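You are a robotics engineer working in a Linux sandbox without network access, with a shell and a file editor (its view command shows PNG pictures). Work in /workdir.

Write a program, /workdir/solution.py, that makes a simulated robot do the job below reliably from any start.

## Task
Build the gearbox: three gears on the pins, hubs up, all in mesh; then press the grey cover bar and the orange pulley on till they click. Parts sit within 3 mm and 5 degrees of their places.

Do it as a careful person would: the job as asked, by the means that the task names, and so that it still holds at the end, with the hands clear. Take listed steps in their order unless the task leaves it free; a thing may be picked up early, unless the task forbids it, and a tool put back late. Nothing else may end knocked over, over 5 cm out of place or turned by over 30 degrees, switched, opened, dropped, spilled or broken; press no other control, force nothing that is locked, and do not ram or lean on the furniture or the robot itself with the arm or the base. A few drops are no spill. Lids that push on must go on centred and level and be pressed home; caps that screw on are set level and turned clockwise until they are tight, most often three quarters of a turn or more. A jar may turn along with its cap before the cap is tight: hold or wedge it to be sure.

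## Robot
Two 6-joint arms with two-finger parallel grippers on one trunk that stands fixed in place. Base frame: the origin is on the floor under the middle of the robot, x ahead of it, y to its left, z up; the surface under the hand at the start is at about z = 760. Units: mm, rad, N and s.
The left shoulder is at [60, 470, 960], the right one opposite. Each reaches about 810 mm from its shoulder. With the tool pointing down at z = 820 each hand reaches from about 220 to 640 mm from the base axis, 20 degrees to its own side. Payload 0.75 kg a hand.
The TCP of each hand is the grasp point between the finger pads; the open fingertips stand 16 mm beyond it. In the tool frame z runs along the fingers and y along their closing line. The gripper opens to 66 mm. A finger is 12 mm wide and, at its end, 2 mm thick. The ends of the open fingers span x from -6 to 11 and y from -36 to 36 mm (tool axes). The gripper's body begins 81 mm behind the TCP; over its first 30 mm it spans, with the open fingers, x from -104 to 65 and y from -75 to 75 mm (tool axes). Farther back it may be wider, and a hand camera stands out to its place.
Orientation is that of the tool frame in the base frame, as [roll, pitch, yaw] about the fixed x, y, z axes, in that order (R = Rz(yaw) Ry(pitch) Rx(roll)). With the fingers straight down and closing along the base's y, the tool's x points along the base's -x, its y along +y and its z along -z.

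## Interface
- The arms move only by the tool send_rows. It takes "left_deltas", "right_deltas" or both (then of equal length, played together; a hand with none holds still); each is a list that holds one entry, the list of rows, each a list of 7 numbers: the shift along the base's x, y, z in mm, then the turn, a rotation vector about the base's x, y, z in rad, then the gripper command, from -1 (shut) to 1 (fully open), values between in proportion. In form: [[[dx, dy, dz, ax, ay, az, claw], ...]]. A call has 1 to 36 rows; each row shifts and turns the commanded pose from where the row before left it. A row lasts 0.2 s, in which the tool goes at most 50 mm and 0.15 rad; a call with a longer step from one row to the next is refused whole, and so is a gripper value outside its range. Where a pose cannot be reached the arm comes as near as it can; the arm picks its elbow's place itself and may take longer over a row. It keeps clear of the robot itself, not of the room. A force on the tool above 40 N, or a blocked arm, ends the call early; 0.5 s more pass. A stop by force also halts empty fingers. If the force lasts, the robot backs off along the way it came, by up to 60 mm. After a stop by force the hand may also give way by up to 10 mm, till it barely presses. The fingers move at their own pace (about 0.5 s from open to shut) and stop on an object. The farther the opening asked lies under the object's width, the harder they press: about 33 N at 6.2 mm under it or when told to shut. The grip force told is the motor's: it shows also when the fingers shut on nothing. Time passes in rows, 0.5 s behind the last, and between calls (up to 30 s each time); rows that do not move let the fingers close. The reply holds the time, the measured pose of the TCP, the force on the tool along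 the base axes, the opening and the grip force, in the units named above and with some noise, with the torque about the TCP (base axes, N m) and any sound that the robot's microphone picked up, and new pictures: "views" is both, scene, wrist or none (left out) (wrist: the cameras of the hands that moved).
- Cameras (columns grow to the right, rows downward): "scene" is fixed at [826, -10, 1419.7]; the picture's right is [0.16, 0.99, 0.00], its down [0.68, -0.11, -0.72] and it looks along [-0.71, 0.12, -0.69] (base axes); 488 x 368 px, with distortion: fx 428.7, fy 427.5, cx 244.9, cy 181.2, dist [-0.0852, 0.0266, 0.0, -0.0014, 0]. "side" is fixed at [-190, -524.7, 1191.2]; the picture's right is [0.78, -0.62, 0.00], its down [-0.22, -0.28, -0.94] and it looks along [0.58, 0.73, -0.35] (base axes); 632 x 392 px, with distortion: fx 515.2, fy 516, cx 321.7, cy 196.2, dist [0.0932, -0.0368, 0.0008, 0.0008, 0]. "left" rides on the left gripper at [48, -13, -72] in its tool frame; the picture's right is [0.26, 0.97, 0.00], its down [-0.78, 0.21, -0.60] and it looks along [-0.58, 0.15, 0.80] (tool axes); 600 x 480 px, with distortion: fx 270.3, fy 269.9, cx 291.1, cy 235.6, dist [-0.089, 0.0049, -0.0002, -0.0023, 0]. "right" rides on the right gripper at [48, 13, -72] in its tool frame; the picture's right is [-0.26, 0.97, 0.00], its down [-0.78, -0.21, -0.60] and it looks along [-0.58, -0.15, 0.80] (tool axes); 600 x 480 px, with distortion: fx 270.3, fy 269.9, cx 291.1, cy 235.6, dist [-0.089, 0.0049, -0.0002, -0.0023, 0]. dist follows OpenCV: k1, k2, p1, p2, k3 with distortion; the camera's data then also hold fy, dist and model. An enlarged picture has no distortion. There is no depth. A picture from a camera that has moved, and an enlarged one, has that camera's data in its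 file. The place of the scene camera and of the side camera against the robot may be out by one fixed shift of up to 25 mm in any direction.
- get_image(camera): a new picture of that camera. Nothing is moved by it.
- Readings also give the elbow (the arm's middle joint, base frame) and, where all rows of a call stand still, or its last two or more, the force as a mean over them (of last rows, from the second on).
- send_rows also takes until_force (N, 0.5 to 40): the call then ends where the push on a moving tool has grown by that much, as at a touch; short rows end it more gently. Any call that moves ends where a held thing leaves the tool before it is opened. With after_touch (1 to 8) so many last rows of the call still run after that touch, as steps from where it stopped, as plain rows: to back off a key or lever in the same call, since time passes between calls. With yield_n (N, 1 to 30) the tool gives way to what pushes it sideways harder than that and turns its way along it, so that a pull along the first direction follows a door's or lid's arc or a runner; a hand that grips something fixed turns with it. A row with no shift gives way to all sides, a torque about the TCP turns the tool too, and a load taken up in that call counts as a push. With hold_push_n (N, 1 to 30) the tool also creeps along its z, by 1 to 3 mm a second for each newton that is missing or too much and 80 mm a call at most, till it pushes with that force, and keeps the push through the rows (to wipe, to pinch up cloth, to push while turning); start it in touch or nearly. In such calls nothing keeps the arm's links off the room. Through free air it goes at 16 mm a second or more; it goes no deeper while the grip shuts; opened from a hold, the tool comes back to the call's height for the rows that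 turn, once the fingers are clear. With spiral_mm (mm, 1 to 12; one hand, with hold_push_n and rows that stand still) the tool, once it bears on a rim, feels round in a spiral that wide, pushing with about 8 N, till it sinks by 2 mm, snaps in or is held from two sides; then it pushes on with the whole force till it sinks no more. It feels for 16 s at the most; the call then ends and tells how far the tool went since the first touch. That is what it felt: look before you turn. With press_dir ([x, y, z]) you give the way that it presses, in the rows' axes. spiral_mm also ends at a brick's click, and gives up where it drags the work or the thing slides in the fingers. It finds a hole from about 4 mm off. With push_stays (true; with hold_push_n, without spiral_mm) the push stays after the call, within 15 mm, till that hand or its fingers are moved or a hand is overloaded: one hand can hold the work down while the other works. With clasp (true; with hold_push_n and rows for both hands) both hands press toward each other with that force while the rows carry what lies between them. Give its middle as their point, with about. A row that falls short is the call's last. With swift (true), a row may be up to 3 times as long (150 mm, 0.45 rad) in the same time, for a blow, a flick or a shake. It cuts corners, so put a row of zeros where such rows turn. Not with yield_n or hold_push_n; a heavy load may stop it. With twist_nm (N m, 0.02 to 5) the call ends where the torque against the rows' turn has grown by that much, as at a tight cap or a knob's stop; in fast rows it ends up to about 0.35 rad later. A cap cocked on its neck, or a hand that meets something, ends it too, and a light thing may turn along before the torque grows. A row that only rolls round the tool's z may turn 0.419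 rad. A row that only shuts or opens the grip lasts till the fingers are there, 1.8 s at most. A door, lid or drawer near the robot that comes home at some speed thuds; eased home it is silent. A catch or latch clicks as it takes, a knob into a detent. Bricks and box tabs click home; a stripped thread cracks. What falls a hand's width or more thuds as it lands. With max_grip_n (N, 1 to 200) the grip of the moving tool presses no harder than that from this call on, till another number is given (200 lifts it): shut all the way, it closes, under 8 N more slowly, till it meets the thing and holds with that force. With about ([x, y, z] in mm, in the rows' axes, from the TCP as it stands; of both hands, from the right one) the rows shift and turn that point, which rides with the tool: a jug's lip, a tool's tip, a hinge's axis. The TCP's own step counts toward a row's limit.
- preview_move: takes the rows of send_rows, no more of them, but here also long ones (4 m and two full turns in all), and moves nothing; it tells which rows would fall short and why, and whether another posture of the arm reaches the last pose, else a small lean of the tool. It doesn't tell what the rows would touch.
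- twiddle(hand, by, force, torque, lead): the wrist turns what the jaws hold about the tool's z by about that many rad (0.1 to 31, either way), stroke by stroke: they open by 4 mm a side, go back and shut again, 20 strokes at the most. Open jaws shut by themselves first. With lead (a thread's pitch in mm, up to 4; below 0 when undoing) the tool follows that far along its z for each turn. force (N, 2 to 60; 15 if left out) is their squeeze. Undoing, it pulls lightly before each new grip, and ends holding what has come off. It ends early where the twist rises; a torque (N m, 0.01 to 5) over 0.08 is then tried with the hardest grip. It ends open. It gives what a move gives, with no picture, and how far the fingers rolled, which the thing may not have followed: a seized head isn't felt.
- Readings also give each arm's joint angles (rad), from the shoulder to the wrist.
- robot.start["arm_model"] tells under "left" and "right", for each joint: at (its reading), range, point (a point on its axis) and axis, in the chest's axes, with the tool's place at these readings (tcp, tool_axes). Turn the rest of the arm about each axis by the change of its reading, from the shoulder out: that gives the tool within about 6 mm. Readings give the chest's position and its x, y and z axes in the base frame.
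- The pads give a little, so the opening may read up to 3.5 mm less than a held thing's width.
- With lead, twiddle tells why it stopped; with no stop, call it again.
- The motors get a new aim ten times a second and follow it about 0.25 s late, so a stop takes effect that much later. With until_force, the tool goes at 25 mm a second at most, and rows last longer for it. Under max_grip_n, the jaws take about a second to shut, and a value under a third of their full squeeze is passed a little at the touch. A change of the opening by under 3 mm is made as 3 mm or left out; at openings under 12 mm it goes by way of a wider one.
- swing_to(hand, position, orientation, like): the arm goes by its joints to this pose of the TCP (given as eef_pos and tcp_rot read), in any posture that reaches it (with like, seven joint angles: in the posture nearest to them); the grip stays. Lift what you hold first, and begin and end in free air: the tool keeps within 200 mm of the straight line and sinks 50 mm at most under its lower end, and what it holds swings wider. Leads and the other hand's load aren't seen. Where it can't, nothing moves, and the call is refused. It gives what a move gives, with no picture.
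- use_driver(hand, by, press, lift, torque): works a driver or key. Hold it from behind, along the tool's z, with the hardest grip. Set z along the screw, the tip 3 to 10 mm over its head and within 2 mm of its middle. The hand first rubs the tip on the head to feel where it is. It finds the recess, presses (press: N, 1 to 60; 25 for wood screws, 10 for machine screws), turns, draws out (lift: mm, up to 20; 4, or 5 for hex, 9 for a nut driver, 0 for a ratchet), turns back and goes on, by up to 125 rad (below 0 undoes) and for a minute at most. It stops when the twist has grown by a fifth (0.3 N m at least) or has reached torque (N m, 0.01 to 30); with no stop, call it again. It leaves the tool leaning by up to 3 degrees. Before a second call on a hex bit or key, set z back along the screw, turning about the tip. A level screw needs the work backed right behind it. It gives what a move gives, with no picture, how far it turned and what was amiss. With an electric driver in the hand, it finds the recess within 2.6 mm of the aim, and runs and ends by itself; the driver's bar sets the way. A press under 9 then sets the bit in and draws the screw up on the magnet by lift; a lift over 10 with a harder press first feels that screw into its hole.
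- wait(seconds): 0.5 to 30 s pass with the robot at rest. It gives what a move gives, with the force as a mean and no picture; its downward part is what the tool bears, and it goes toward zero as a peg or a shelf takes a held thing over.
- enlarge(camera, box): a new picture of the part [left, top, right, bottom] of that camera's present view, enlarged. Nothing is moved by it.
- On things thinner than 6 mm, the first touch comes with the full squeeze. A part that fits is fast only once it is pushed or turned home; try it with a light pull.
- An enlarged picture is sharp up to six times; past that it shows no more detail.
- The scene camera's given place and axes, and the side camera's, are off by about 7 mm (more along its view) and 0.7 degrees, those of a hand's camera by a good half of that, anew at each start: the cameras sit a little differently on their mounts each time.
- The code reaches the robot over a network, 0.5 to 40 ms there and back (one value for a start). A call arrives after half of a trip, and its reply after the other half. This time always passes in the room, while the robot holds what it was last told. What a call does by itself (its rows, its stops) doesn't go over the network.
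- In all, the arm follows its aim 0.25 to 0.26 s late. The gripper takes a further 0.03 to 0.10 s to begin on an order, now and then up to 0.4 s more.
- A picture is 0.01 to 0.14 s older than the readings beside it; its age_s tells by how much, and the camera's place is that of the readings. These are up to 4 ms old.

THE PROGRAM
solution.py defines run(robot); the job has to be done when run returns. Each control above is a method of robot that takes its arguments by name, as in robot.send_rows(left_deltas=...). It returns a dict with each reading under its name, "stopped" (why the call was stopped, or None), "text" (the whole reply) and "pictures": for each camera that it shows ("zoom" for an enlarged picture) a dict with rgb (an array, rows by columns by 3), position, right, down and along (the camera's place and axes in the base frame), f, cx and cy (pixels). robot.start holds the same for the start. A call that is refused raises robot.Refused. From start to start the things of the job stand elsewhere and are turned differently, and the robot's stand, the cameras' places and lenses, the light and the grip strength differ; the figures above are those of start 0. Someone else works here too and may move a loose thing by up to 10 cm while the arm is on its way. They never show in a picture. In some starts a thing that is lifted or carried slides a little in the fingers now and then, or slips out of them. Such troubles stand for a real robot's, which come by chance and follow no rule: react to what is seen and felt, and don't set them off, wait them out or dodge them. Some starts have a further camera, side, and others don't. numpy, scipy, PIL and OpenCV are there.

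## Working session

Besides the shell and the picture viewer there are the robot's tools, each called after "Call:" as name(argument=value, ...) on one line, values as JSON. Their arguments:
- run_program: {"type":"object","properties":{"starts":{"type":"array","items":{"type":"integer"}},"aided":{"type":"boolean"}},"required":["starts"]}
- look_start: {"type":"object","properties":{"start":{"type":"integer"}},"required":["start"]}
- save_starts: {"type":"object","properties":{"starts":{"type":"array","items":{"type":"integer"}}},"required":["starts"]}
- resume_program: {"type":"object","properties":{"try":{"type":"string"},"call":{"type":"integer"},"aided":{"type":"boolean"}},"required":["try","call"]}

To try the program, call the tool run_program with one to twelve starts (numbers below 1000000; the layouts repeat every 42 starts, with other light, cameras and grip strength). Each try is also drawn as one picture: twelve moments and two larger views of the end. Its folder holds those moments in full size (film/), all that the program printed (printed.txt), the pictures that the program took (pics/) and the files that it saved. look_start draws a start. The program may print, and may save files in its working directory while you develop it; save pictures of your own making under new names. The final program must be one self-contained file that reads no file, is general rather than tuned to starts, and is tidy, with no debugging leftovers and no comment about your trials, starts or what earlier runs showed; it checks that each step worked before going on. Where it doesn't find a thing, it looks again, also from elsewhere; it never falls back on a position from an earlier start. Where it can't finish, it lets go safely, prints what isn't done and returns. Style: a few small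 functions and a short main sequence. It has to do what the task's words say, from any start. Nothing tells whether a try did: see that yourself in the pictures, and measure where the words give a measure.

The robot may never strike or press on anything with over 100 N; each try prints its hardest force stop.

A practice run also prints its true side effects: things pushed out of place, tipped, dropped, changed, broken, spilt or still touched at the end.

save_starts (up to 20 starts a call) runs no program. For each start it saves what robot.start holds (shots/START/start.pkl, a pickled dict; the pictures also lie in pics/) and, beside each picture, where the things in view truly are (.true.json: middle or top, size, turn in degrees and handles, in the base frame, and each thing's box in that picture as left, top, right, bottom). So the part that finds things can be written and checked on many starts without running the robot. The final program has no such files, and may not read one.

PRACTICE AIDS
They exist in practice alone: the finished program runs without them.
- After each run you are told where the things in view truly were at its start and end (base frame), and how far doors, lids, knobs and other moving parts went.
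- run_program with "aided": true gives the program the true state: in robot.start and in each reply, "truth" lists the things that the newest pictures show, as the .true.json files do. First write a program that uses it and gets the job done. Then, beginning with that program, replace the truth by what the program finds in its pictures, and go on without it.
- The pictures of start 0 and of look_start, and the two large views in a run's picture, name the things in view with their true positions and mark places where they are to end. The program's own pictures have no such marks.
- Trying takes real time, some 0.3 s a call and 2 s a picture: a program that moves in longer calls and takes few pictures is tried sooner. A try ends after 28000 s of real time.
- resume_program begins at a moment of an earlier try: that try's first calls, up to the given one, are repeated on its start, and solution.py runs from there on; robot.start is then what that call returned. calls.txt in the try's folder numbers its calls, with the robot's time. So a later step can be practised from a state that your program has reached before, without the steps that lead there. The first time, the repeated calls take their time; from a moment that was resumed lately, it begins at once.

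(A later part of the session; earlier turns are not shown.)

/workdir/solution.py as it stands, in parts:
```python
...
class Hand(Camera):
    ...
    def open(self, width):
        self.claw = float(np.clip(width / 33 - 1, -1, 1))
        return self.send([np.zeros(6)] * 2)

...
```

Call:
run_program(starts=[5021,5022,5023,5024,5025,5026,5027,5028,5029,5030], aided=false)

```text
start 5021: the program ran to its end; ended at 513 s after 283 calls; force stops 0; side effects: none; picture: runs/076_start5021/film.png
truly, at the start (base frame, mm): gearbox base middle [475.0, -32.0, 794.0], turned -94.0 degrees; white gear middle [553.0, -193.0, 768.0], turned 157.0 degrees; red gear middle [497.0, 179.0, 768.0], turned 96.0 degrees; blue gear middle [360.0, 107.0, 776.0], turned -109.0 degrees; cover bar middle [344.0, -32.0, 764.0], turned -86.0 degrees; pulley middle [458.0, -200.0, 766.0], turned 126.0 degrees; test button middle [626.0, 138.0, 780.0], slid to -0.0 (shut 0.0, open 2.0); green practice board middle [595.0, -35.0, 774.0], turned -90.0 degrees; steel board holder middle [595.0, -35.0, 767.0], turned -90.0 degrees; yellow battery tester middle [645.0, 155.0, 774.0], turned -94.0 degrees; yellow bell button middle [652.0, 323.0, 779.0], slid to -0.0 (shut 0.0, open 2.0); soldering iron middle [661.0, -155.0, 799.0], turned -90.0 degrees; servo dial middle [652.0, 370.0, 790.0], turned to 0.0 degrees (shut 0.0, open 180.0); soldering iron rest middle [660.0, -140.0, 783.0], turned -90.0 degrees; motor switch middle [643.0, 419.0, 782.0], slid to 0.0 (shut 0.0, open 12.0); first bay contact spring middle [676.0, 30.0, 791.0], slid to -0.0 (shut 0.0, open 2.0)
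truly, at the end (base frame, mm): gearbox base middle [474.0, -30.0, 794.0], turned -93.0 degrees; white gear middle [475.0, -2.0, 800.0], turned -162.0 degrees; red gear middle [474.0, -31.0, 807.0], turned 57.0 degrees; blue gear middle [472.0, -63.0, 822.0], turned -121.0 degrees; cover bar middle [474.0, -30.0, 821.0], turned -93.0 degrees; pulley middle [472.0, -63.0, 832.0], turned 141.0 degrees; empty white reel middle [535.0, -595.0, 772.0], turned -70.0 degrees; servo dial middle [652.0, 370.0, 790.0], turned to 0.0 degrees (shut 0.0, open 180.0); board power switch middle [641.0, 457.0, 782.0], slid to 0.0 (shut 0.0, open 12.0)
truly, parts that move: test button slides from 0 (shut) to 2 (open) mm: -0 at the start, -0 to -0 on the way, -0 at the end; yellow bell button slides from 0 (shut) to 2 (open) mm: -0 at the start, -0 to -0 on the way, -0 at the end; servo dial turns from 0 (shut) to 180 (open) degrees: 0 at the start, 0 to 0 on the way, 0 at the end; motor switch slides from 0 (shut) to 12 (open) mm: 0 at the start, 0 to 0 on the way, 0 at the end; first bay contact spring slides from 0 (shut) to 2 (open) mm: -0 at the start, -0 to -0 on the way, -0 at the end; second bay contact spring slides from 0 (shut) to 2 (open) mm: -0 at the start, -0 to -0 on the way, -0 at the end; board power switch slides from 0 (shut) to 12 (open) mm: 0 at the start, 0 to 0 on the way, 0 at the end; spray head slides from 0 (shut) to 5 (open) mm: -0 at the start, -0 to -0 on the way, -0 at the end

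start 5022: the program ran to its end; ended at 586 s after 319 calls; force stops 0; side effects: none; picture: runs/076_start5022/film.png
truly, at the start (base frame, mm): gearbox base middle [476.0, -32.0, 794.0], turned 118.0 degrees; white gear middle [559.0, -190.0, 768.0], turned 151.0 degrees; red gear middle [465.0, 111.0, 768.0], turned 0.0 degrees; blue gear middle [477.0, 184.0, 776.0], turned 94.0 degrees; cover bar middle [371.0, -19.0, 764.0], turned -88.0 degrees; pulley middle [478.0, -231.0, 766.0], turned 112.0 degrees; test button middle [626.0, 138.0, 780.0], slid to -0.0 (shut 0.0, open 2.0); yellow battery tester middle [645.0, 155.0, 774.0], turned -94.0 degrees; yellow bell button middle [652.0, 323.0, 779.0], slid to -0.0 (shut 0.0, open 2.0); green practice board middle [595.0, -35.0, 774.0], turned -90.0 degrees; steel board holder middle [595.0, -35.0, 767.0], turned -90.0 degrees; servo dial middle [653.0, 369.0, 790.0], turned to 0.0 degrees (shut 0.0, open 180.0); motor switch middle [643.0, 419.0, 782.0], slid to 0.0 (shut 0.0, open 12.0); soldering iron middle [661.0, -156.0, 799.0], turned -90.0 degrees; yellow propeller middle [750.0, 270.0, 806.0], turned to -0.0 degrees (shut 0.0, open 360.0); soldering iron rest middle [660.0, -140.0, 783.0], turned -90.0 degrees
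truly, at the end (base frame, mm): gearbox base middle [476.0, -31.0, 794.0], turned 117.0 degrees; white gear middle [489.0, -56.0, 800.0], turned 162.0 degrees; red gear middle [475.0, -30.0, 807.0], turned -33.0 degrees; blue gear middle [461.0, -1.0, 822.0], turned 86.0 degrees; cover bar middle [476.0, -31.0, 821.0], turned 117.0 degrees; pulley middle [461.0, -1.0, 832.0], turned 105.0 degrees; empty white reel middle [535.0, -595.0, 772.0], turned -70.0 degrees; motor switch middle [643.0, 419.0, 782.0], slid to 0.0 (shut 0.0, open 12.0); servo dial middle [653.0, 369.0, 790.0], turned to 0.0 degrees (shut 0.0, open 180.0); board power switch middle [641.0, 457.0, 782.0], slid to 0.0 (shut 0.0, open 12.0); yellow bell button middle [652.0, 323.0, 779.0], slid to -0.0 (shut 0.0, open 2.0)
truly, parts that move: test button slides from 0 (shut) to 2 (open) mm: -0 at the start, -0 to -0 on the way, -0 at the end; yellow bell button slides from 0 (shut) to 2 (open) mm: -0 at the start, -0 to -0 on the way, -0 at the end; servo dial turns from 0 (shut) to 180 (open) degrees: 0 at the start, 0 to 0 on the way, 0 at the end; motor switch slides from 0 (shut) to 12 (open) mm: 0 at the start, 0 to 0 on the way, 0 at the end; yellow propeller turns from 0 (shut) to 360 (open) degrees: -0 at the start, -0 to -0 on the way, -0 at the end; board power switch slides from 0 (shut) to 12 (open) mm: 0 at the start, 0 to 0 on the way, 0 at the end; spray head slides from 0 (shut) to 5 (open) mm: -0 at the start, -0 to -0 on the way, -0 at the end; soldering switch slides from 0 (shut) to 12 (open) mm: 0 at the start, 0 to 0 on the way, 0 at the end

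start 5023: the program ran to its end; ended at 583 s after 309 calls; force stops 0; side effects: none; picture: runs/076_start5023/film.png
truly, at the start (base frame, mm): gearbox base middle [380.0, 28.0, 794.0], turned -84.0 degrees; white gear middle [489.0, -86.0, 768.0], turned 16.0 degrees; red gear middle [427.0, 213.0, 768.0], turned 178.0 degrees; blue gear middle [313.0, 252.0, 776.0], turned -120.0 degrees; cover bar middle [353.0, -207.0, 764.0], turned 24.0 degrees; pulley middle [468.0, 44.0, 766.0], turned -159.0 degrees; test button middle [576.0, 188.0, 780.0], slid to -0.0 (shut 0.0, open 2.0); green practice board middle [545.0, 15.0, 774.0], turned -90.0 degrees; steel board holder middle [545.0, 15.0, 767.0], turned -90.0 degrees; soldering iron middle [611.0, -106.0, 799.0], turned -90.0 degrees; yellow battery tester middle [595.0, 205.0, 774.0], turned -94.0 degrees; soldering iron rest middle [610.0, -90.0, 783.0], turned -90.0 degrees; white battery charger middle [670.0, 65.0, 777.0], turned -88.0 degrees; yellow bell button middle [602.0, 373.0, 779.0], slid to -0.0 (shut 0.0, open 2.0)
truly, at the end (base frame, mm): gearbox base middle [379.0, 24.0, 794.0], turned -86.0 degrees; white gear middle [376.0, 52.0, 800.0], turned 64.0 degrees; red gear middle [379.0, 24.0, 807.0], turned 147.0 degrees; blue gear middle [381.0, -9.0, 822.0], turned -159.0 degrees; cover bar middle [379.0, 24.0, 821.0], turned -86.0 degrees; pulley middle [381.0, -9.0, 832.0], turned -109.0 degrees; empty white reel middle [485.0, -545.0, 772.0], turned -70.0 degrees; kitchen scale tare button middle [574.0, -475.0, 779.0], slid to -0.0 (shut 0.0, open 2.0); board power switch middle [591.0, 507.0, 782.0], slid to 0.0 (shut 0.0, open 12.0); top desk drawer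 middle [435.0, -469.0, 618.0], slid to 0.0 (shut 0.0, open 360.0); servo dial middle [603.0, 419.0, 790.0], turned to 0.0 degrees (shut 0.0, open 180.0); mug middle [580.0, -620.0, 807.0], turned -120.0 degrees
truly, parts that move: test button slides from 0 (shut) to 2 (open) mm: -0 at the start, -0 to -0 on the way, -0 at the end; yellow bell button slides from 0 (shut) to 2 (open) mm: -0 at the start, -0 to -0 on the way, -0 at the end; servo dial turns from 0 (shut) to 180 (open) degrees: 0 at the start, 0 to 0 on the way, 0 at the end; board power switch slides from 0 (shut) to 12 (open) mm: 0 at the start, 0 to 0 on the way, 0 at the end; kitchen scale tare button slides from 0 (shut) to 2 (open) mm: -0 at the start, -0 to -0 on the way, -0 at the end; top desk drawer slides from 0 (shut) to 360 (open) mm: 0 at the start, 0 to 0 on the way, 0 at the end; spray head slides from 0 (shut) to 5 (open) mm: -0 at the start, -0 to -0 on the way, -0 at the end; soldering switch slides from 0 (shut) to 12 (open) mm: 0 at the start, 0 to 0 on the way, 0 at the end

start 5024: the program ran to its end; ended at 591 s after 313 calls; force stops 0; side effects: none; picture: runs/076_start5024/film.png
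truly, at the start (base frame, mm): gearbox base middle [450.0, -30.0, 794.0], turned -90.0 degrees; white gear middle [357.0, -107.0, 768.0], turned -167.0 degrees; red gear middle [497.0, 126.0, 768.0], turned 12.0 degrees; blue gear middle [382.0, 122.0, 776.0], turned -40.0 degrees; cover bar middle [471.0, 225.0, 764.0], turned 149.0 degrees; pulley middle [403.0, -232.0, 766.0], turned 22.0 degrees; green practice board middle [595.0, -35.0, 774.0], turned -90.0 degrees; steel board holder middle [595.0, -35.0, 767.0], turned -90.0 degrees; test button middle [626.0, 138.0, 780.0], slid to -0.0 (shut 0.0, open 2.0); soldering iron middle [661.0, -155.0, 799.0], turned -90.0 degrees; soldering iron rest middle [660.0, -140.0, 783.0], turned -90.0 degrees; yellow battery tester middle [645.0, 155.0, 774.0], turned -94.0 degrees; yellow bell button middle [652.0, 323.0, 779.0], slid to -0.0 (shut 0.0, open 2.0); servo dial middle [652.0, 370.0, 790.0], turned to 0.0 degrees (shut 0.0, open 180.0); motor switch middle [643.0, 419.0, 782.0], slid to 0.0 (shut 0.0, open 12.0); white battery charger middle [720.0, 15.0, 777.0], turned -88.0 degrees
truly, at the end (base frame, mm): gearbox base middle [450.0, -29.0, 794.0], turned -90.0 degrees; white gear middle [449.0, -1.0, 800.0], turned -178.0 degrees; red gear middle [449.0, -30.0, 807.0], turned -1.0 degrees; blue gear middle [450.0, -63.0, 822.0], turned -72.0 degrees; cover bar middle [450.0, -29.0, 821.0], turned -90.0 degrees; pulley middle [450.0, -63.0, 832.0], turned 35.0 degrees; empty white reel middle [535.0, -595.0, 772.0], turned -70.0 degrees
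truly, parts that move: test button slides from 0 (shut) to 2 (open) mm: -0 at the start, -0 to -0 on the way, -0 at the end; yellow bell button slides from 0 (shut) to 2 (open) mm: -0 at the start, -0 to -0 on the way, -0 at the end; servo dial turns from 0 (shut) to 180 (open) degrees: 0 at the start, 0 to 0 on the way, 0 at the end; motor switch slides from 0 (shut) to 12 (open) mm: 0 at the start, 0 to 0 on the way, 0 at the end; board power switch slides from 0 (shut) to 12 (open) mm: 0 at the start, 0 to 0 on the way, 0 at the end; second bay contact spring slides from 0 (shut) to 2 (open) mm: -0 at the start, -0 to -0 on the way, -0 at the end; spray head slides from 0 (shut) to 5 (open) mm: -0 at the start, -0 to -0 on the way, -0 at the end; yellow propeller turns from 0 (shut) to 360 (open) degrees: -0 at the start, -0 to -0 on the way, -0 at the end

start 5025: the program ran to its end; ended at 654 s after 342 calls; force stops 0; side effects: none; picture: runs/076_start5025/film.png
truly, at the start (base frame, mm): gearbox base middle [425.0, 179.0, 794.0], turned 95.0 degrees; white gear middle [364.0, -59.0, 768.0], turned -15.0 degrees; red gear middle [405.0, -139.0, 768.0], turned -13.0 degrees; blue gear middle [451.0, -22.0, 776.0], turned -149.0 degrees; cover bar middle [293.0, 51.0, 764.0], turned -80.0 degrees; pulley middle [505.0, -101.0, 766.0], turned -21.0 degrees; green practice board middle [545.0, 15.0, 774.0], turned -90.0 degrees; steel board holder middle [545.0, 15.0, 767.0], turned -90.0 degrees; soldering iron middle [611.0, -105.0, 799.0], turned -90.0 degrees; soldering iron rest middle [610.0, -90.0, 783.0], turned -90.0 degrees; test button middle [576.0, 188.0, 780.0], slid to -0.0 (shut 0.0, open 2.0); white battery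 charger middle [670.0, 65.0, 777.0], turned -88.0 degrees; yellow battery tester middle [595.0, 205.0, 774.0], turned -94.0 degrees
truly, at the end (base frame, mm): gearbox base middle [425.0, 179.0, 794.0], turned 95.0 degrees; white gear middle [427.0, 151.0, 800.0], turned -21.0 degrees; red gear middle [424.0, 180.0, 807.0], turned 16.0 degrees; blue gear middle [422.0, 213.0, 822.0], turned -136.0 degrees; cover bar middle [425.0, 179.0, 821.0], turned 95.0 degrees; pulley middle [422.0, 213.0, 832.0], turned 58.0 degrees; empty white reel middle [485.0, -545.0, 772.0], turned -70.0 degrees; kitchen scale tare button middle [574.0, -475.0, 779.0], slid to -0.0 (shut 0.0, open 2.0); servo dial middle [602.0, 420.0, 790.0], turned to 0.0 degrees (shut 0.0, open 180.0); yellow bell button middle [602.0, 373.0, 779.0], slid to -0.0 (shut 0.0, open 2.0); motor switch middle [593.0, 469.0, 782.0], slid to 0.0 (shut 0.0, open 12.0); test button middle [576.0, 188.0, 780.0], slid to -0.0 (shut 0.0, open 2.0); top desk drawer middle [435.0, -469.0, 618.0], slid to 0.0 (shut 0.0, open 360.0); yellow battery tester middle [595.0, 205.0, 774.0], turned -94.0 degrees; mug middle [580.0, -620.0, 807.0], turned -120.0 degrees; experiment board middle [650.0, 410.0, 780.0], turned -87.0 degrees
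truly, parts that move: test button slides from 0 (shut) to 2 (open) mm: -0 at the start, -0 to -0 on the way, -0 at the end; servo dial turns from 0 (shut) to 180 (open) degrees: 0 at the start, 0 to 0 on the way, 0 at the end; yellow bell button slides from 0 (shut) to 2 (open) mm: -0 at the start, -0 to -0 on the way, -0 at the end; motor switch slides from 0 (shut) to 12 (open) mm: 0 at the start, 0 to 0 on the way, 0 at the end; kitchen scale tare button slides from 0 (shut) to 2 (open) mm: -0 at the start, -0 to -0 on the way, -0 at the end; top desk drawer slides from 0 (shut) to 360 (open) mm: 0 at the start, 0 to 0 on the way, 0 at the end; yellow propeller turns from 0 (shut) to 360 (open) degrees: -0 at the start, -0 to -0 on the way, -0 at the end; servo arm turns from 0 (shut) to 180 (open) degrees: 0 at the start, 0 to 0 on the way, 0 at the end

start 5026: the program ran to its end; ended at 725 s after 385 calls; force stops 0; side effects: none; picture: runs/076_start5026/film.png
truly, at the start (base frame, mm): gearbox base middle [414.0, -152.0, 794.0], turned -13.0 degrees; white gear middle [459.0, 87.0, 768.0], turned -120.0 degrees; red gear middle [430.0, 208.0, 768.0], turned -4.0 degrees; blue gear middle [517.0, 11.0, 776.0], turned -173.0 degrees; cover bar middle [348.0, 186.0, 764.0], turned 94.0 degrees; pulley middle [444.0, 7.0, 766.0], turned 83.0 degrees
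truly, at the end (base frame, mm): gearbox base middle [415.0, -152.0, 794.0], turned -13.0 degrees; white gear middle [387.0, -146.0, 800.0], turned -174.0 degrees; red gear middle [415.0, -152.0, 807.0], turned -47.0 degrees; blue gear middle [448.0, -159.0, 822.0], turned 180.0 degrees; cover bar middle [415.0, -152.0, 821.0], turned -13.0 degrees; pulley middle [448.0, -159.0, 832.0], turned 71.0 degrees; empty white reel middle [535.0, -495.0, 772.0], turned -70.0 degrees; test button middle [626.0, 238.0, 780.0], slid to -0.0 (shut 0.0, open 2.0); top desk drawer middle [485.0, -419.0, 618.0], slid to 0.0 (shut 0.0, open 360.0); yellow bell button middle [652.0, 423.0, 779.0], slid to -0.0 (shut 0.0, open 2.0)
truly, parts that move: test button slides from 0 (shut) to 2 (open) mm: -0 at the start, -0 to -0 on the way, -0 at the end; servo dial turns from 0 (shut) to 180 (open) degrees: 0 at the start, 0 to 0 on the way, 0 at the end; motor switch slides from 0 (shut) to 12 (open) mm: 0 at the start, 0 to 0 on the way, 0 at the end; yellow bell button slides from 0 (shut) to 2 (open) mm: -0 at the start, -0 to -0 on the way, -0 at the end; top desk drawer slides from 0 (shut) to 360 (open) mm: 0 at the start, 0 to 0 on the way, 0 at the end; kitchen scale tare button slides from 0 (shut) to 2 (open) mm: -0 at the start, -0 to -0 on the way, -0 at the end; spray head slides from 0 (shut) to 5 (open) mm: -0 at the start, -0 to -0 on the way, -0 at the end; tester contact spring slides from 0 (shut) to 2 (open) mm: -0 at the start, -0 to -0 on the way, -0 at the end

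start 5027: the program ran to its end; ended at 582 s after 312 calls; force stops 0; side effects: none; picture: runs/076_start5027/film.png
truly, at the start (base frame, mm): gearbox base middle [481.0, -7.0, 794.0], turned -93.0 degrees; white gear middle [366.0, -216.0, 768.0], turned -53.0 degrees; red gear middle [511.0, 143.0, 768.0], turned 18.0 degrees; blue gear middle [522.0, 237.0, 776.0], turned 71.0 degrees; cover bar middle [380.0, 95.0, 764.0], turned -106.0 degrees; pulley middle [498.0, -151.0, 766.0], turned 170.0 degrees; test button middle [626.0, 188.0, 780.0], slid to -0.0 (shut 0.0, open 2.0); yellow battery tester middle [645.0, 205.0, 774.0], turned -94.0 degrees; yellow bell button middle [652.0, 373.0, 779.0], slid to -0.0 (shut 0.0, open 2.0); green practice board middle [595.0, 15.0, 774.0], turned -90.0 degrees; servo dial middle [653.0, 419.0, 790.0], turned to 0.0 degrees (shut 0.0, open 180.0); steel board holder middle [595.0, 15.0, 767.0], turned -90.0 degrees; motor switch middle [643.0, 469.0, 782.0], slid to 0.0 (shut 0.0, open 12.0); soldering iron middle [661.0, -106.0, 799.0], turned -90.0 degrees; yellow propeller middle [750.0, 320.0, 806.0], turned to -0.0 degrees (shut 0.0, open 360.0); experiment board middle [700.0, 410.0, 780.0], turned -87.0 degrees
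truly, at the end (base frame, mm): gearbox base middle [481.0, -7.0, 794.0], turned -93.0 degrees; white gear middle [482.0, 21.0, 800.0], turned -120.0 degrees; red gear middle [480.0, -8.0, 807.0], turned -47.0 degrees; blue gear middle [479.0, -41.0, 822.0], turned 18.0 degrees; cover bar middle [481.0, -7.0, 821.0], turned -93.0 degrees; pulley middle [479.0, -41.0, 832.0], turned -177.0 degrees; empty white reel middle [535.0, -545.0, 772.0], turned -70.0 degrees; servo dial middle [653.0, 419.0, 790.0], turned to 0.0 degrees (shut 0.0, open 180.0); yellow bell button middle [652.0, 373.0, 779.0], slid to -0.0 (shut 0.0, open 2.0); top desk drawer middle [485.0, -469.0, 618.0], slid to 0.0 (shut 0.0, open 360.0); motor switch middle [643.0, 469.0, 782.0], slid to 0.0 (shut 0.0, open 12.0)
truly, parts that move: test button slides from 0 (shut) to 2 (open) mm: -0 at the start, -0 to -0 on the way, -0 at the end; yellow bell button slides from 0 (shut) to 2 (open) mm: -0 at the start, -0 to -0 on the way, -0 at the end; servo dial turns from 0 (shut) to 180 (open) degrees: 0 at the start, 0 to 0 on the way, 0 at the end; motor switch slides from 0 (shut) to 12 (open) mm: 0 at the start, 0 to 0 on the way, 0 at the end; yellow propeller turns from 0 (shut) to 360 (open) degrees: -0 at the start, -0 to -0 on the way, -0 at the end; board power switch slides from 0 (shut) to 12 (open) mm: 0 at the start, 0 to 0 on the way, 0 at the end; kitchen scale tare button slides from 0 (shut) to 2 (open) mm: -0 at the start, -0 to -0 on the way, -0 at the end; spray head slides from 0 (shut) to 5 (open) mm: -0 at the start, -0 to -0 on the way, -0 at the end

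start 5028: the program ran to its end; ended at 528 s after 298 calls; force stops 0; side effects: none; picture: runs/076_start5028/film.png
truly, at the start (base frame, mm): gearbox base middle [476.0, 89.0, 794.0], turned 86.0 degrees; white gear middle [355.0, -138.0, 768.0], turned 117.0 degrees; red gear middle [516.0, -147.0, 768.0], turned 6.0 degrees; blue gear middle [390.0, 292.0, 776.0], turned -13.0 degrees; cover bar middle [357.0, 134.0, 764.0], turned 98.0 degrees; pulley middle [340.0, -52.0, 766.0], turned 158.0 degrees; green practice board middle [595.0, 65.0, 774.0], turned -90.0 degrees; steel board holder middle [595.0, 65.0, 767.0], turned -90.0 degrees; test button middle [626.0, 238.0, 780.0], slid to -0.0 (shut 0.0, open 2.0); yellow battery tester middle [645.0, 255.0, 774.0], turned -94.0 degrees
truly, at the end (base frame, mm): gearbox base middle [458.0, -8.0, 794.0], turned 90.0 degrees; white gear middle [458.0, -36.0, 800.0], turned 119.0 degrees; red gear middle [458.0, -7.0, 807.0], turned 19.0 degrees; blue gear middle [458.0, 26.0, 822.0], turned -63.0 degrees; cover bar middle [458.0, -8.0, 821.0], turned 90.0 degrees; pulley middle [458.0, 26.0, 832.0], turned 175.0 degrees; empty white reel middle [535.0, -495.0, 772.0], turned -70.0 degrees; kitchen scale tare button middle [624.0, -425.0, 779.0], slid to -0.0 (shut 0.0, open 2.0); top desk drawer middle [485.0, -419.0, 618.0], slid to 0.0 (shut 0.0, open 360.0); test button middle [626.0, 238.0, 780.0], slid to -0.0 (shut 0.0, open 2.0); yellow bell button middle [652.0, 423.0, 779.0], slid to -0.0 (shut 0.0, open 2.0); servo dial middle [653.0, 469.0, 790.0], turned to 0.0 degrees (shut 0.0, open 180.0)
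truly, parts that move: test button slides from 0 (shut) to 2 (open) mm: -0 at the start, -0 to -0 on the way, -0 at the end; servo dial turns from 0 (shut) to 180 (open) degrees: 0 at the start, 0 to 0 on the way, 0 at the end; motor switch slides from 0 (shut) to 12 (open) mm: 0 at the start, 0 to 0 on the way, 0 at the end; yellow bell button slides from 0 (shut) to 2 (open) mm: -0 at the start, -0 to -0 on the way, -0 at the end; top desk drawer slides from 0 (shut) to 360 (open) mm: 0 at the start, 0 to 0 on the way, 0 at the end; kitchen scale tare button slides from 0 (shut) to 2 (open) mm: -0 at the start, -0 to -0 on the way, -0 at the end; spray head slides from 0 (shut) to 5 (open) mm: -0 at the start, -0 to -0 on the way, -0 at the end; board power switch slides from 0 (shut) to 12 (open) mm: 0 at the start, 0 to 0 on the way, 0 at the end

start 5029: the program ran to its end; ended at 706 s after 358 calls; force stops 0; side effects: none; picture: runs/076_start5029/film.png
truly, at the start (base frame, mm): gearbox base middle [493.0, 18.0, 794.0], turned 92.0 degrees; white gear middle [461.0, -134.0, 768.0], turned 119.0 degrees; red gear middle [377.0, 165.0, 768.0], turned -7.0 degrees; blue gear middle [507.0, 159.0, 776.0], turned -73.0 degrees; cover bar middle [365.0, -101.0, 764.0], turned -113.0 degrees; pulley middle [555.0, -145.0, 766.0], turned -95.0 degrees; tester contact spring middle [621.0, 182.0, 785.0], slid to -0.0 (shut 0.0, open 2.0); test button middle [626.0, 138.0, 780.0], slid to -0.0 (shut 0.0, open 2.0); yellow battery tester middle [645.0, 155.0, 774.0], turned -94.0 degrees; yellow bell button middle [652.0, 323.0, 779.0], slid to -0.0 (shut 0.0, open 2.0); servo dial middle [652.0, 370.0, 790.0], turned to 0.0 degrees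 (shut 0.0, open 180.0); motor switch middle [643.0, 419.0, 782.0], slid to 0.0 (shut 0.0, open 12.0); green practice board middle [595.0, -35.0, 774.0], turned -90.0 degrees; steel board holder middle [595.0, -35.0, 767.0], turned -90.0 degrees; first bay contact spring middle [676.0, 30.0, 791.0], slid to -0.0 (shut 0.0, open 2.0); board power switch middle [641.0, 457.0, 782.0], slid to 0.0 (shut 0.0, open 12.0)
truly, at the end (base frame, mm): gearbox base middle [493.0, 18.0, 794.0], turned 92.0 degrees; white gear middle [494.0, -10.0, 800.0], turned 122.0 degrees; red gear middle [493.0, 20.0, 807.0], turned -43.0 degrees; blue gear middle [492.0, 52.0, 822.0], turned -86.0 degrees; cover bar middle [493.0, 18.0, 821.0], turned 92.0 degrees; pulley middle [492.0, 52.0, 832.0], turned -57.0 degrees; empty white reel middle [535.0, -595.0, 772.0], turned -70.0 degrees; motor switch middle [643.0, 419.0, 782.0], slid to 0.0 (shut 0.0, open 12.0); servo dial middle [652.0, 370.0, 790.0], turned to 0.0 degrees (shut 0.0, open 180.0); board power switch middle [641.0, 457.0, 782.0], slid to 0.0 (shut 0.0, open 12.0)
truly, parts that move: tester contact spring slides from 0 (shut) to 2 (open) mm: -0 at the start, -0 to -0 on the way, -0 at the end; test button slides from 0 (shut) to 2 (open) mm: -0 at the start, -0 to -0 on the way, -0 at the end; yellow bell button slides from 0 (shut) to 2 (open) mm: -0 at the start, -0 to -0 on the way, -0 at the end; servo dial turns from 0 (shut) to 180 (open) degrees: 0 at the start, 0 to 0 on the way, 0 at the end; motor switch slides from 0 (shut) to 12 (open) mm: 0 at the start, 0 to 0 on the way, 0 at the end; first bay contact spring slides from 0 (shut) to 2 (open) mm: -0 at the start, -0 to -0 on the way, -0 at the end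; board power switch slides from 0 (shut) to 12 (open) mm: 0 at the start, 0 to 0 on the way, 0 at the end; second bay contact spring slides from 0 (shut) to 2 (open) mm: -0 at the start, -0 to -0 on the way, -0 at the end

start 5030: the program ran to its end; ended at 548 s after 310 calls; force stops 0; side effects: none; picture: runs/076_start5030/film.png
truly, at the start (base frame, mm): gearbox base middle [342.0, 8.0, 794.0], turned -94.0 degrees; white gear middle [405.0, -156.0, 768.0], turned 176.0 degrees; red gear middle [459.0, 166.0, 768.0], turned 71.0 degrees; blue gear middle [249.0, 155.0, 776.0], turned -8.0 degrees; cover bar middle [252.0, -18.0, 764.0], turned -92.0 degrees; pulley middle [421.0, -5.0, 766.0], turned -20.0 degrees; green practice board middle [495.0, -35.0, 774.0], turned -90.0 degrees; steel board holder middle [495.0, -35.0, 767.0], turned -90.0 degrees; soldering iron middle [561.0, -156.0, 799.0], turned -90.0 degrees; soldering iron rest middle [560.0, -140.0, 783.0], turned -90.0 degrees; test button middle [526.0, 138.0, 780.0], slid to -0.0 (shut 0.0, open 2.0); white battery charger middle [620.0, 15.0, 777.0], turned -88.0 degrees; yellow battery tester middle [545.0, 155.0, 774.0], turned -94.0 degrees; spray head middle [745.0, -95.0, 883.0], slid to -0.0 (shut 0.0, open 5.0); soldering iron lead middle [673.0, -284.0, 766.0]; flux remover spray bottle middle [745.0, -95.0, 816.0], turned -90.0 degrees
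truly, at the end (base frame, mm): gearbox base middle [342.0, 8.0, 794.0], turned -94.0 degrees; white gear middle [344.0, 36.0, 800.0], turned -167.0 degrees; red gear middle [342.0, 7.0, 807.0], turned 44.0 degrees; blue gear middle [340.0, -26.0, 822.0], turned 50.0 degrees; cover bar middle [342.0, 8.0, 821.0], turned -94.0 degrees; pulley middle [340.0, -26.0, 832.0], turned -75.0 degrees; empty white reel middle [435.0, -595.0, 772.0], turned -70.0 degrees; servo dial middle [553.0, 369.0, 790.0], turned to 0.0 degrees (shut 0.0, open 180.0); motor switch middle [543.0, 419.0, 782.0], slid to 0.0 (shut 0.0, open 12.0); kitchen scale tare button middle [524.0, -525.0, 779.0], slid to -0.0 (shut 0.0, open 2.0); board power switch middle [541.0, 457.0, 782.0], slid to 0.0 (shut 0.0, open 12.0); yellow bell button middle [552.0, 323.0, 779.0], slid to -0.0 (shut 0.0, open 2.0); soldering iron middle [561.0, -156.0, 799.0], turned -90.0 degrees; test button middle [526.0, 138.0, 780.0], slid to -0.0 (shut 0.0, open 2.0); experiment board middle [600.0, 360.0, 780.0], turned -87.0 degrees; kitchen scale middle [610.0, -470.0, 769.0], turned -90.0 degrees
truly, parts that move: test button slides from 0 (shut) to 2 (open) mm: -0 at the start, -0 to -0 on the way, -0 at the end; spray head slides from 0 (shut) to 5 (open) mm: -0 at the start, -0 to -0 on the way, -0 at the end; servo dial turns from 0 (shut) to 180 (open) degrees: 0 at the start, 0 to 0 on the way, 0 at the end; motor switch slides from 0 (shut) to 12 (open) mm: 0 at the start, 0 to 0 on the way, 0 at the end; board power switch slides from 0 (shut) to 12 (open) mm: 0 at the start, 0 to 0 on the way, 0 at the end; yellow bell button slides from 0 (shut) to 2 (open) mm: -0 at the start, -0 to -0 on the way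, -0 at the end; kitchen scale tare button slides from 0 (shut) to 2 (open) mm: -0 at the start, -0 to -0 on the way, -0 at the end; tester contact spring slides from 0 (shut) to 2 (open) mm: -0 at the start, -0 to -0 on the way, -0 at the end
```

```bash
cd /workdir && cmp solution.py final_075.py && echo same && cat runs/07[56]_start*/printed.txt | wc -c; python3 - <<'E'
import glob,cv2,numpy as np
for d in sorted(glob.glob('runs/07[56]_start*')):
    L=[l.split() for l in open(d+'/calls.txt')];t=np.array([float(l[1]) for l in L])
    slow=[int(L[i][0]) for i in range(1,len(L)) if L[i][3]=='enlarge' and L[i-1][3]=='enlarge' and t[i]-t[i-1]>5]
    S=[t[i] for i in range(len(L)) if L[i][3]=='get_image']
    print(d[5:],len(L),'slow looks',slow)
rows=[]
for s in ('076_start5028','076_start5026','076_start5029','075_start6'):
    im=cv2.imread(f'runs/{s}/film.png')[:600];rows.append(im)
cv2.imwrite('v/a.png',cv2.resize(np.vstack([np.hstack(rows[:2]),np.hstack(rows[2:])]),None,fx=.78,fy=.78,interpolation=cv2.INTER_AREA))
E
```

```text
same
0
075_start3 307 slow looks []
075_start5016 306 slow looks []
075_start6 367 slow looks []
076_start5021 283 slow looks []
076_start5022 319 slow looks []
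076_start5023 309 slow looks []
076_start5024 313 slow looks []
076_start5025 342 slow looks []
076_start5026 385 slow looks []
076_start5027 312 slow looks []
076_start5028 298 slow looks []
076_start5029 358 slow looks []
076_start5030 310 slow looks []
```

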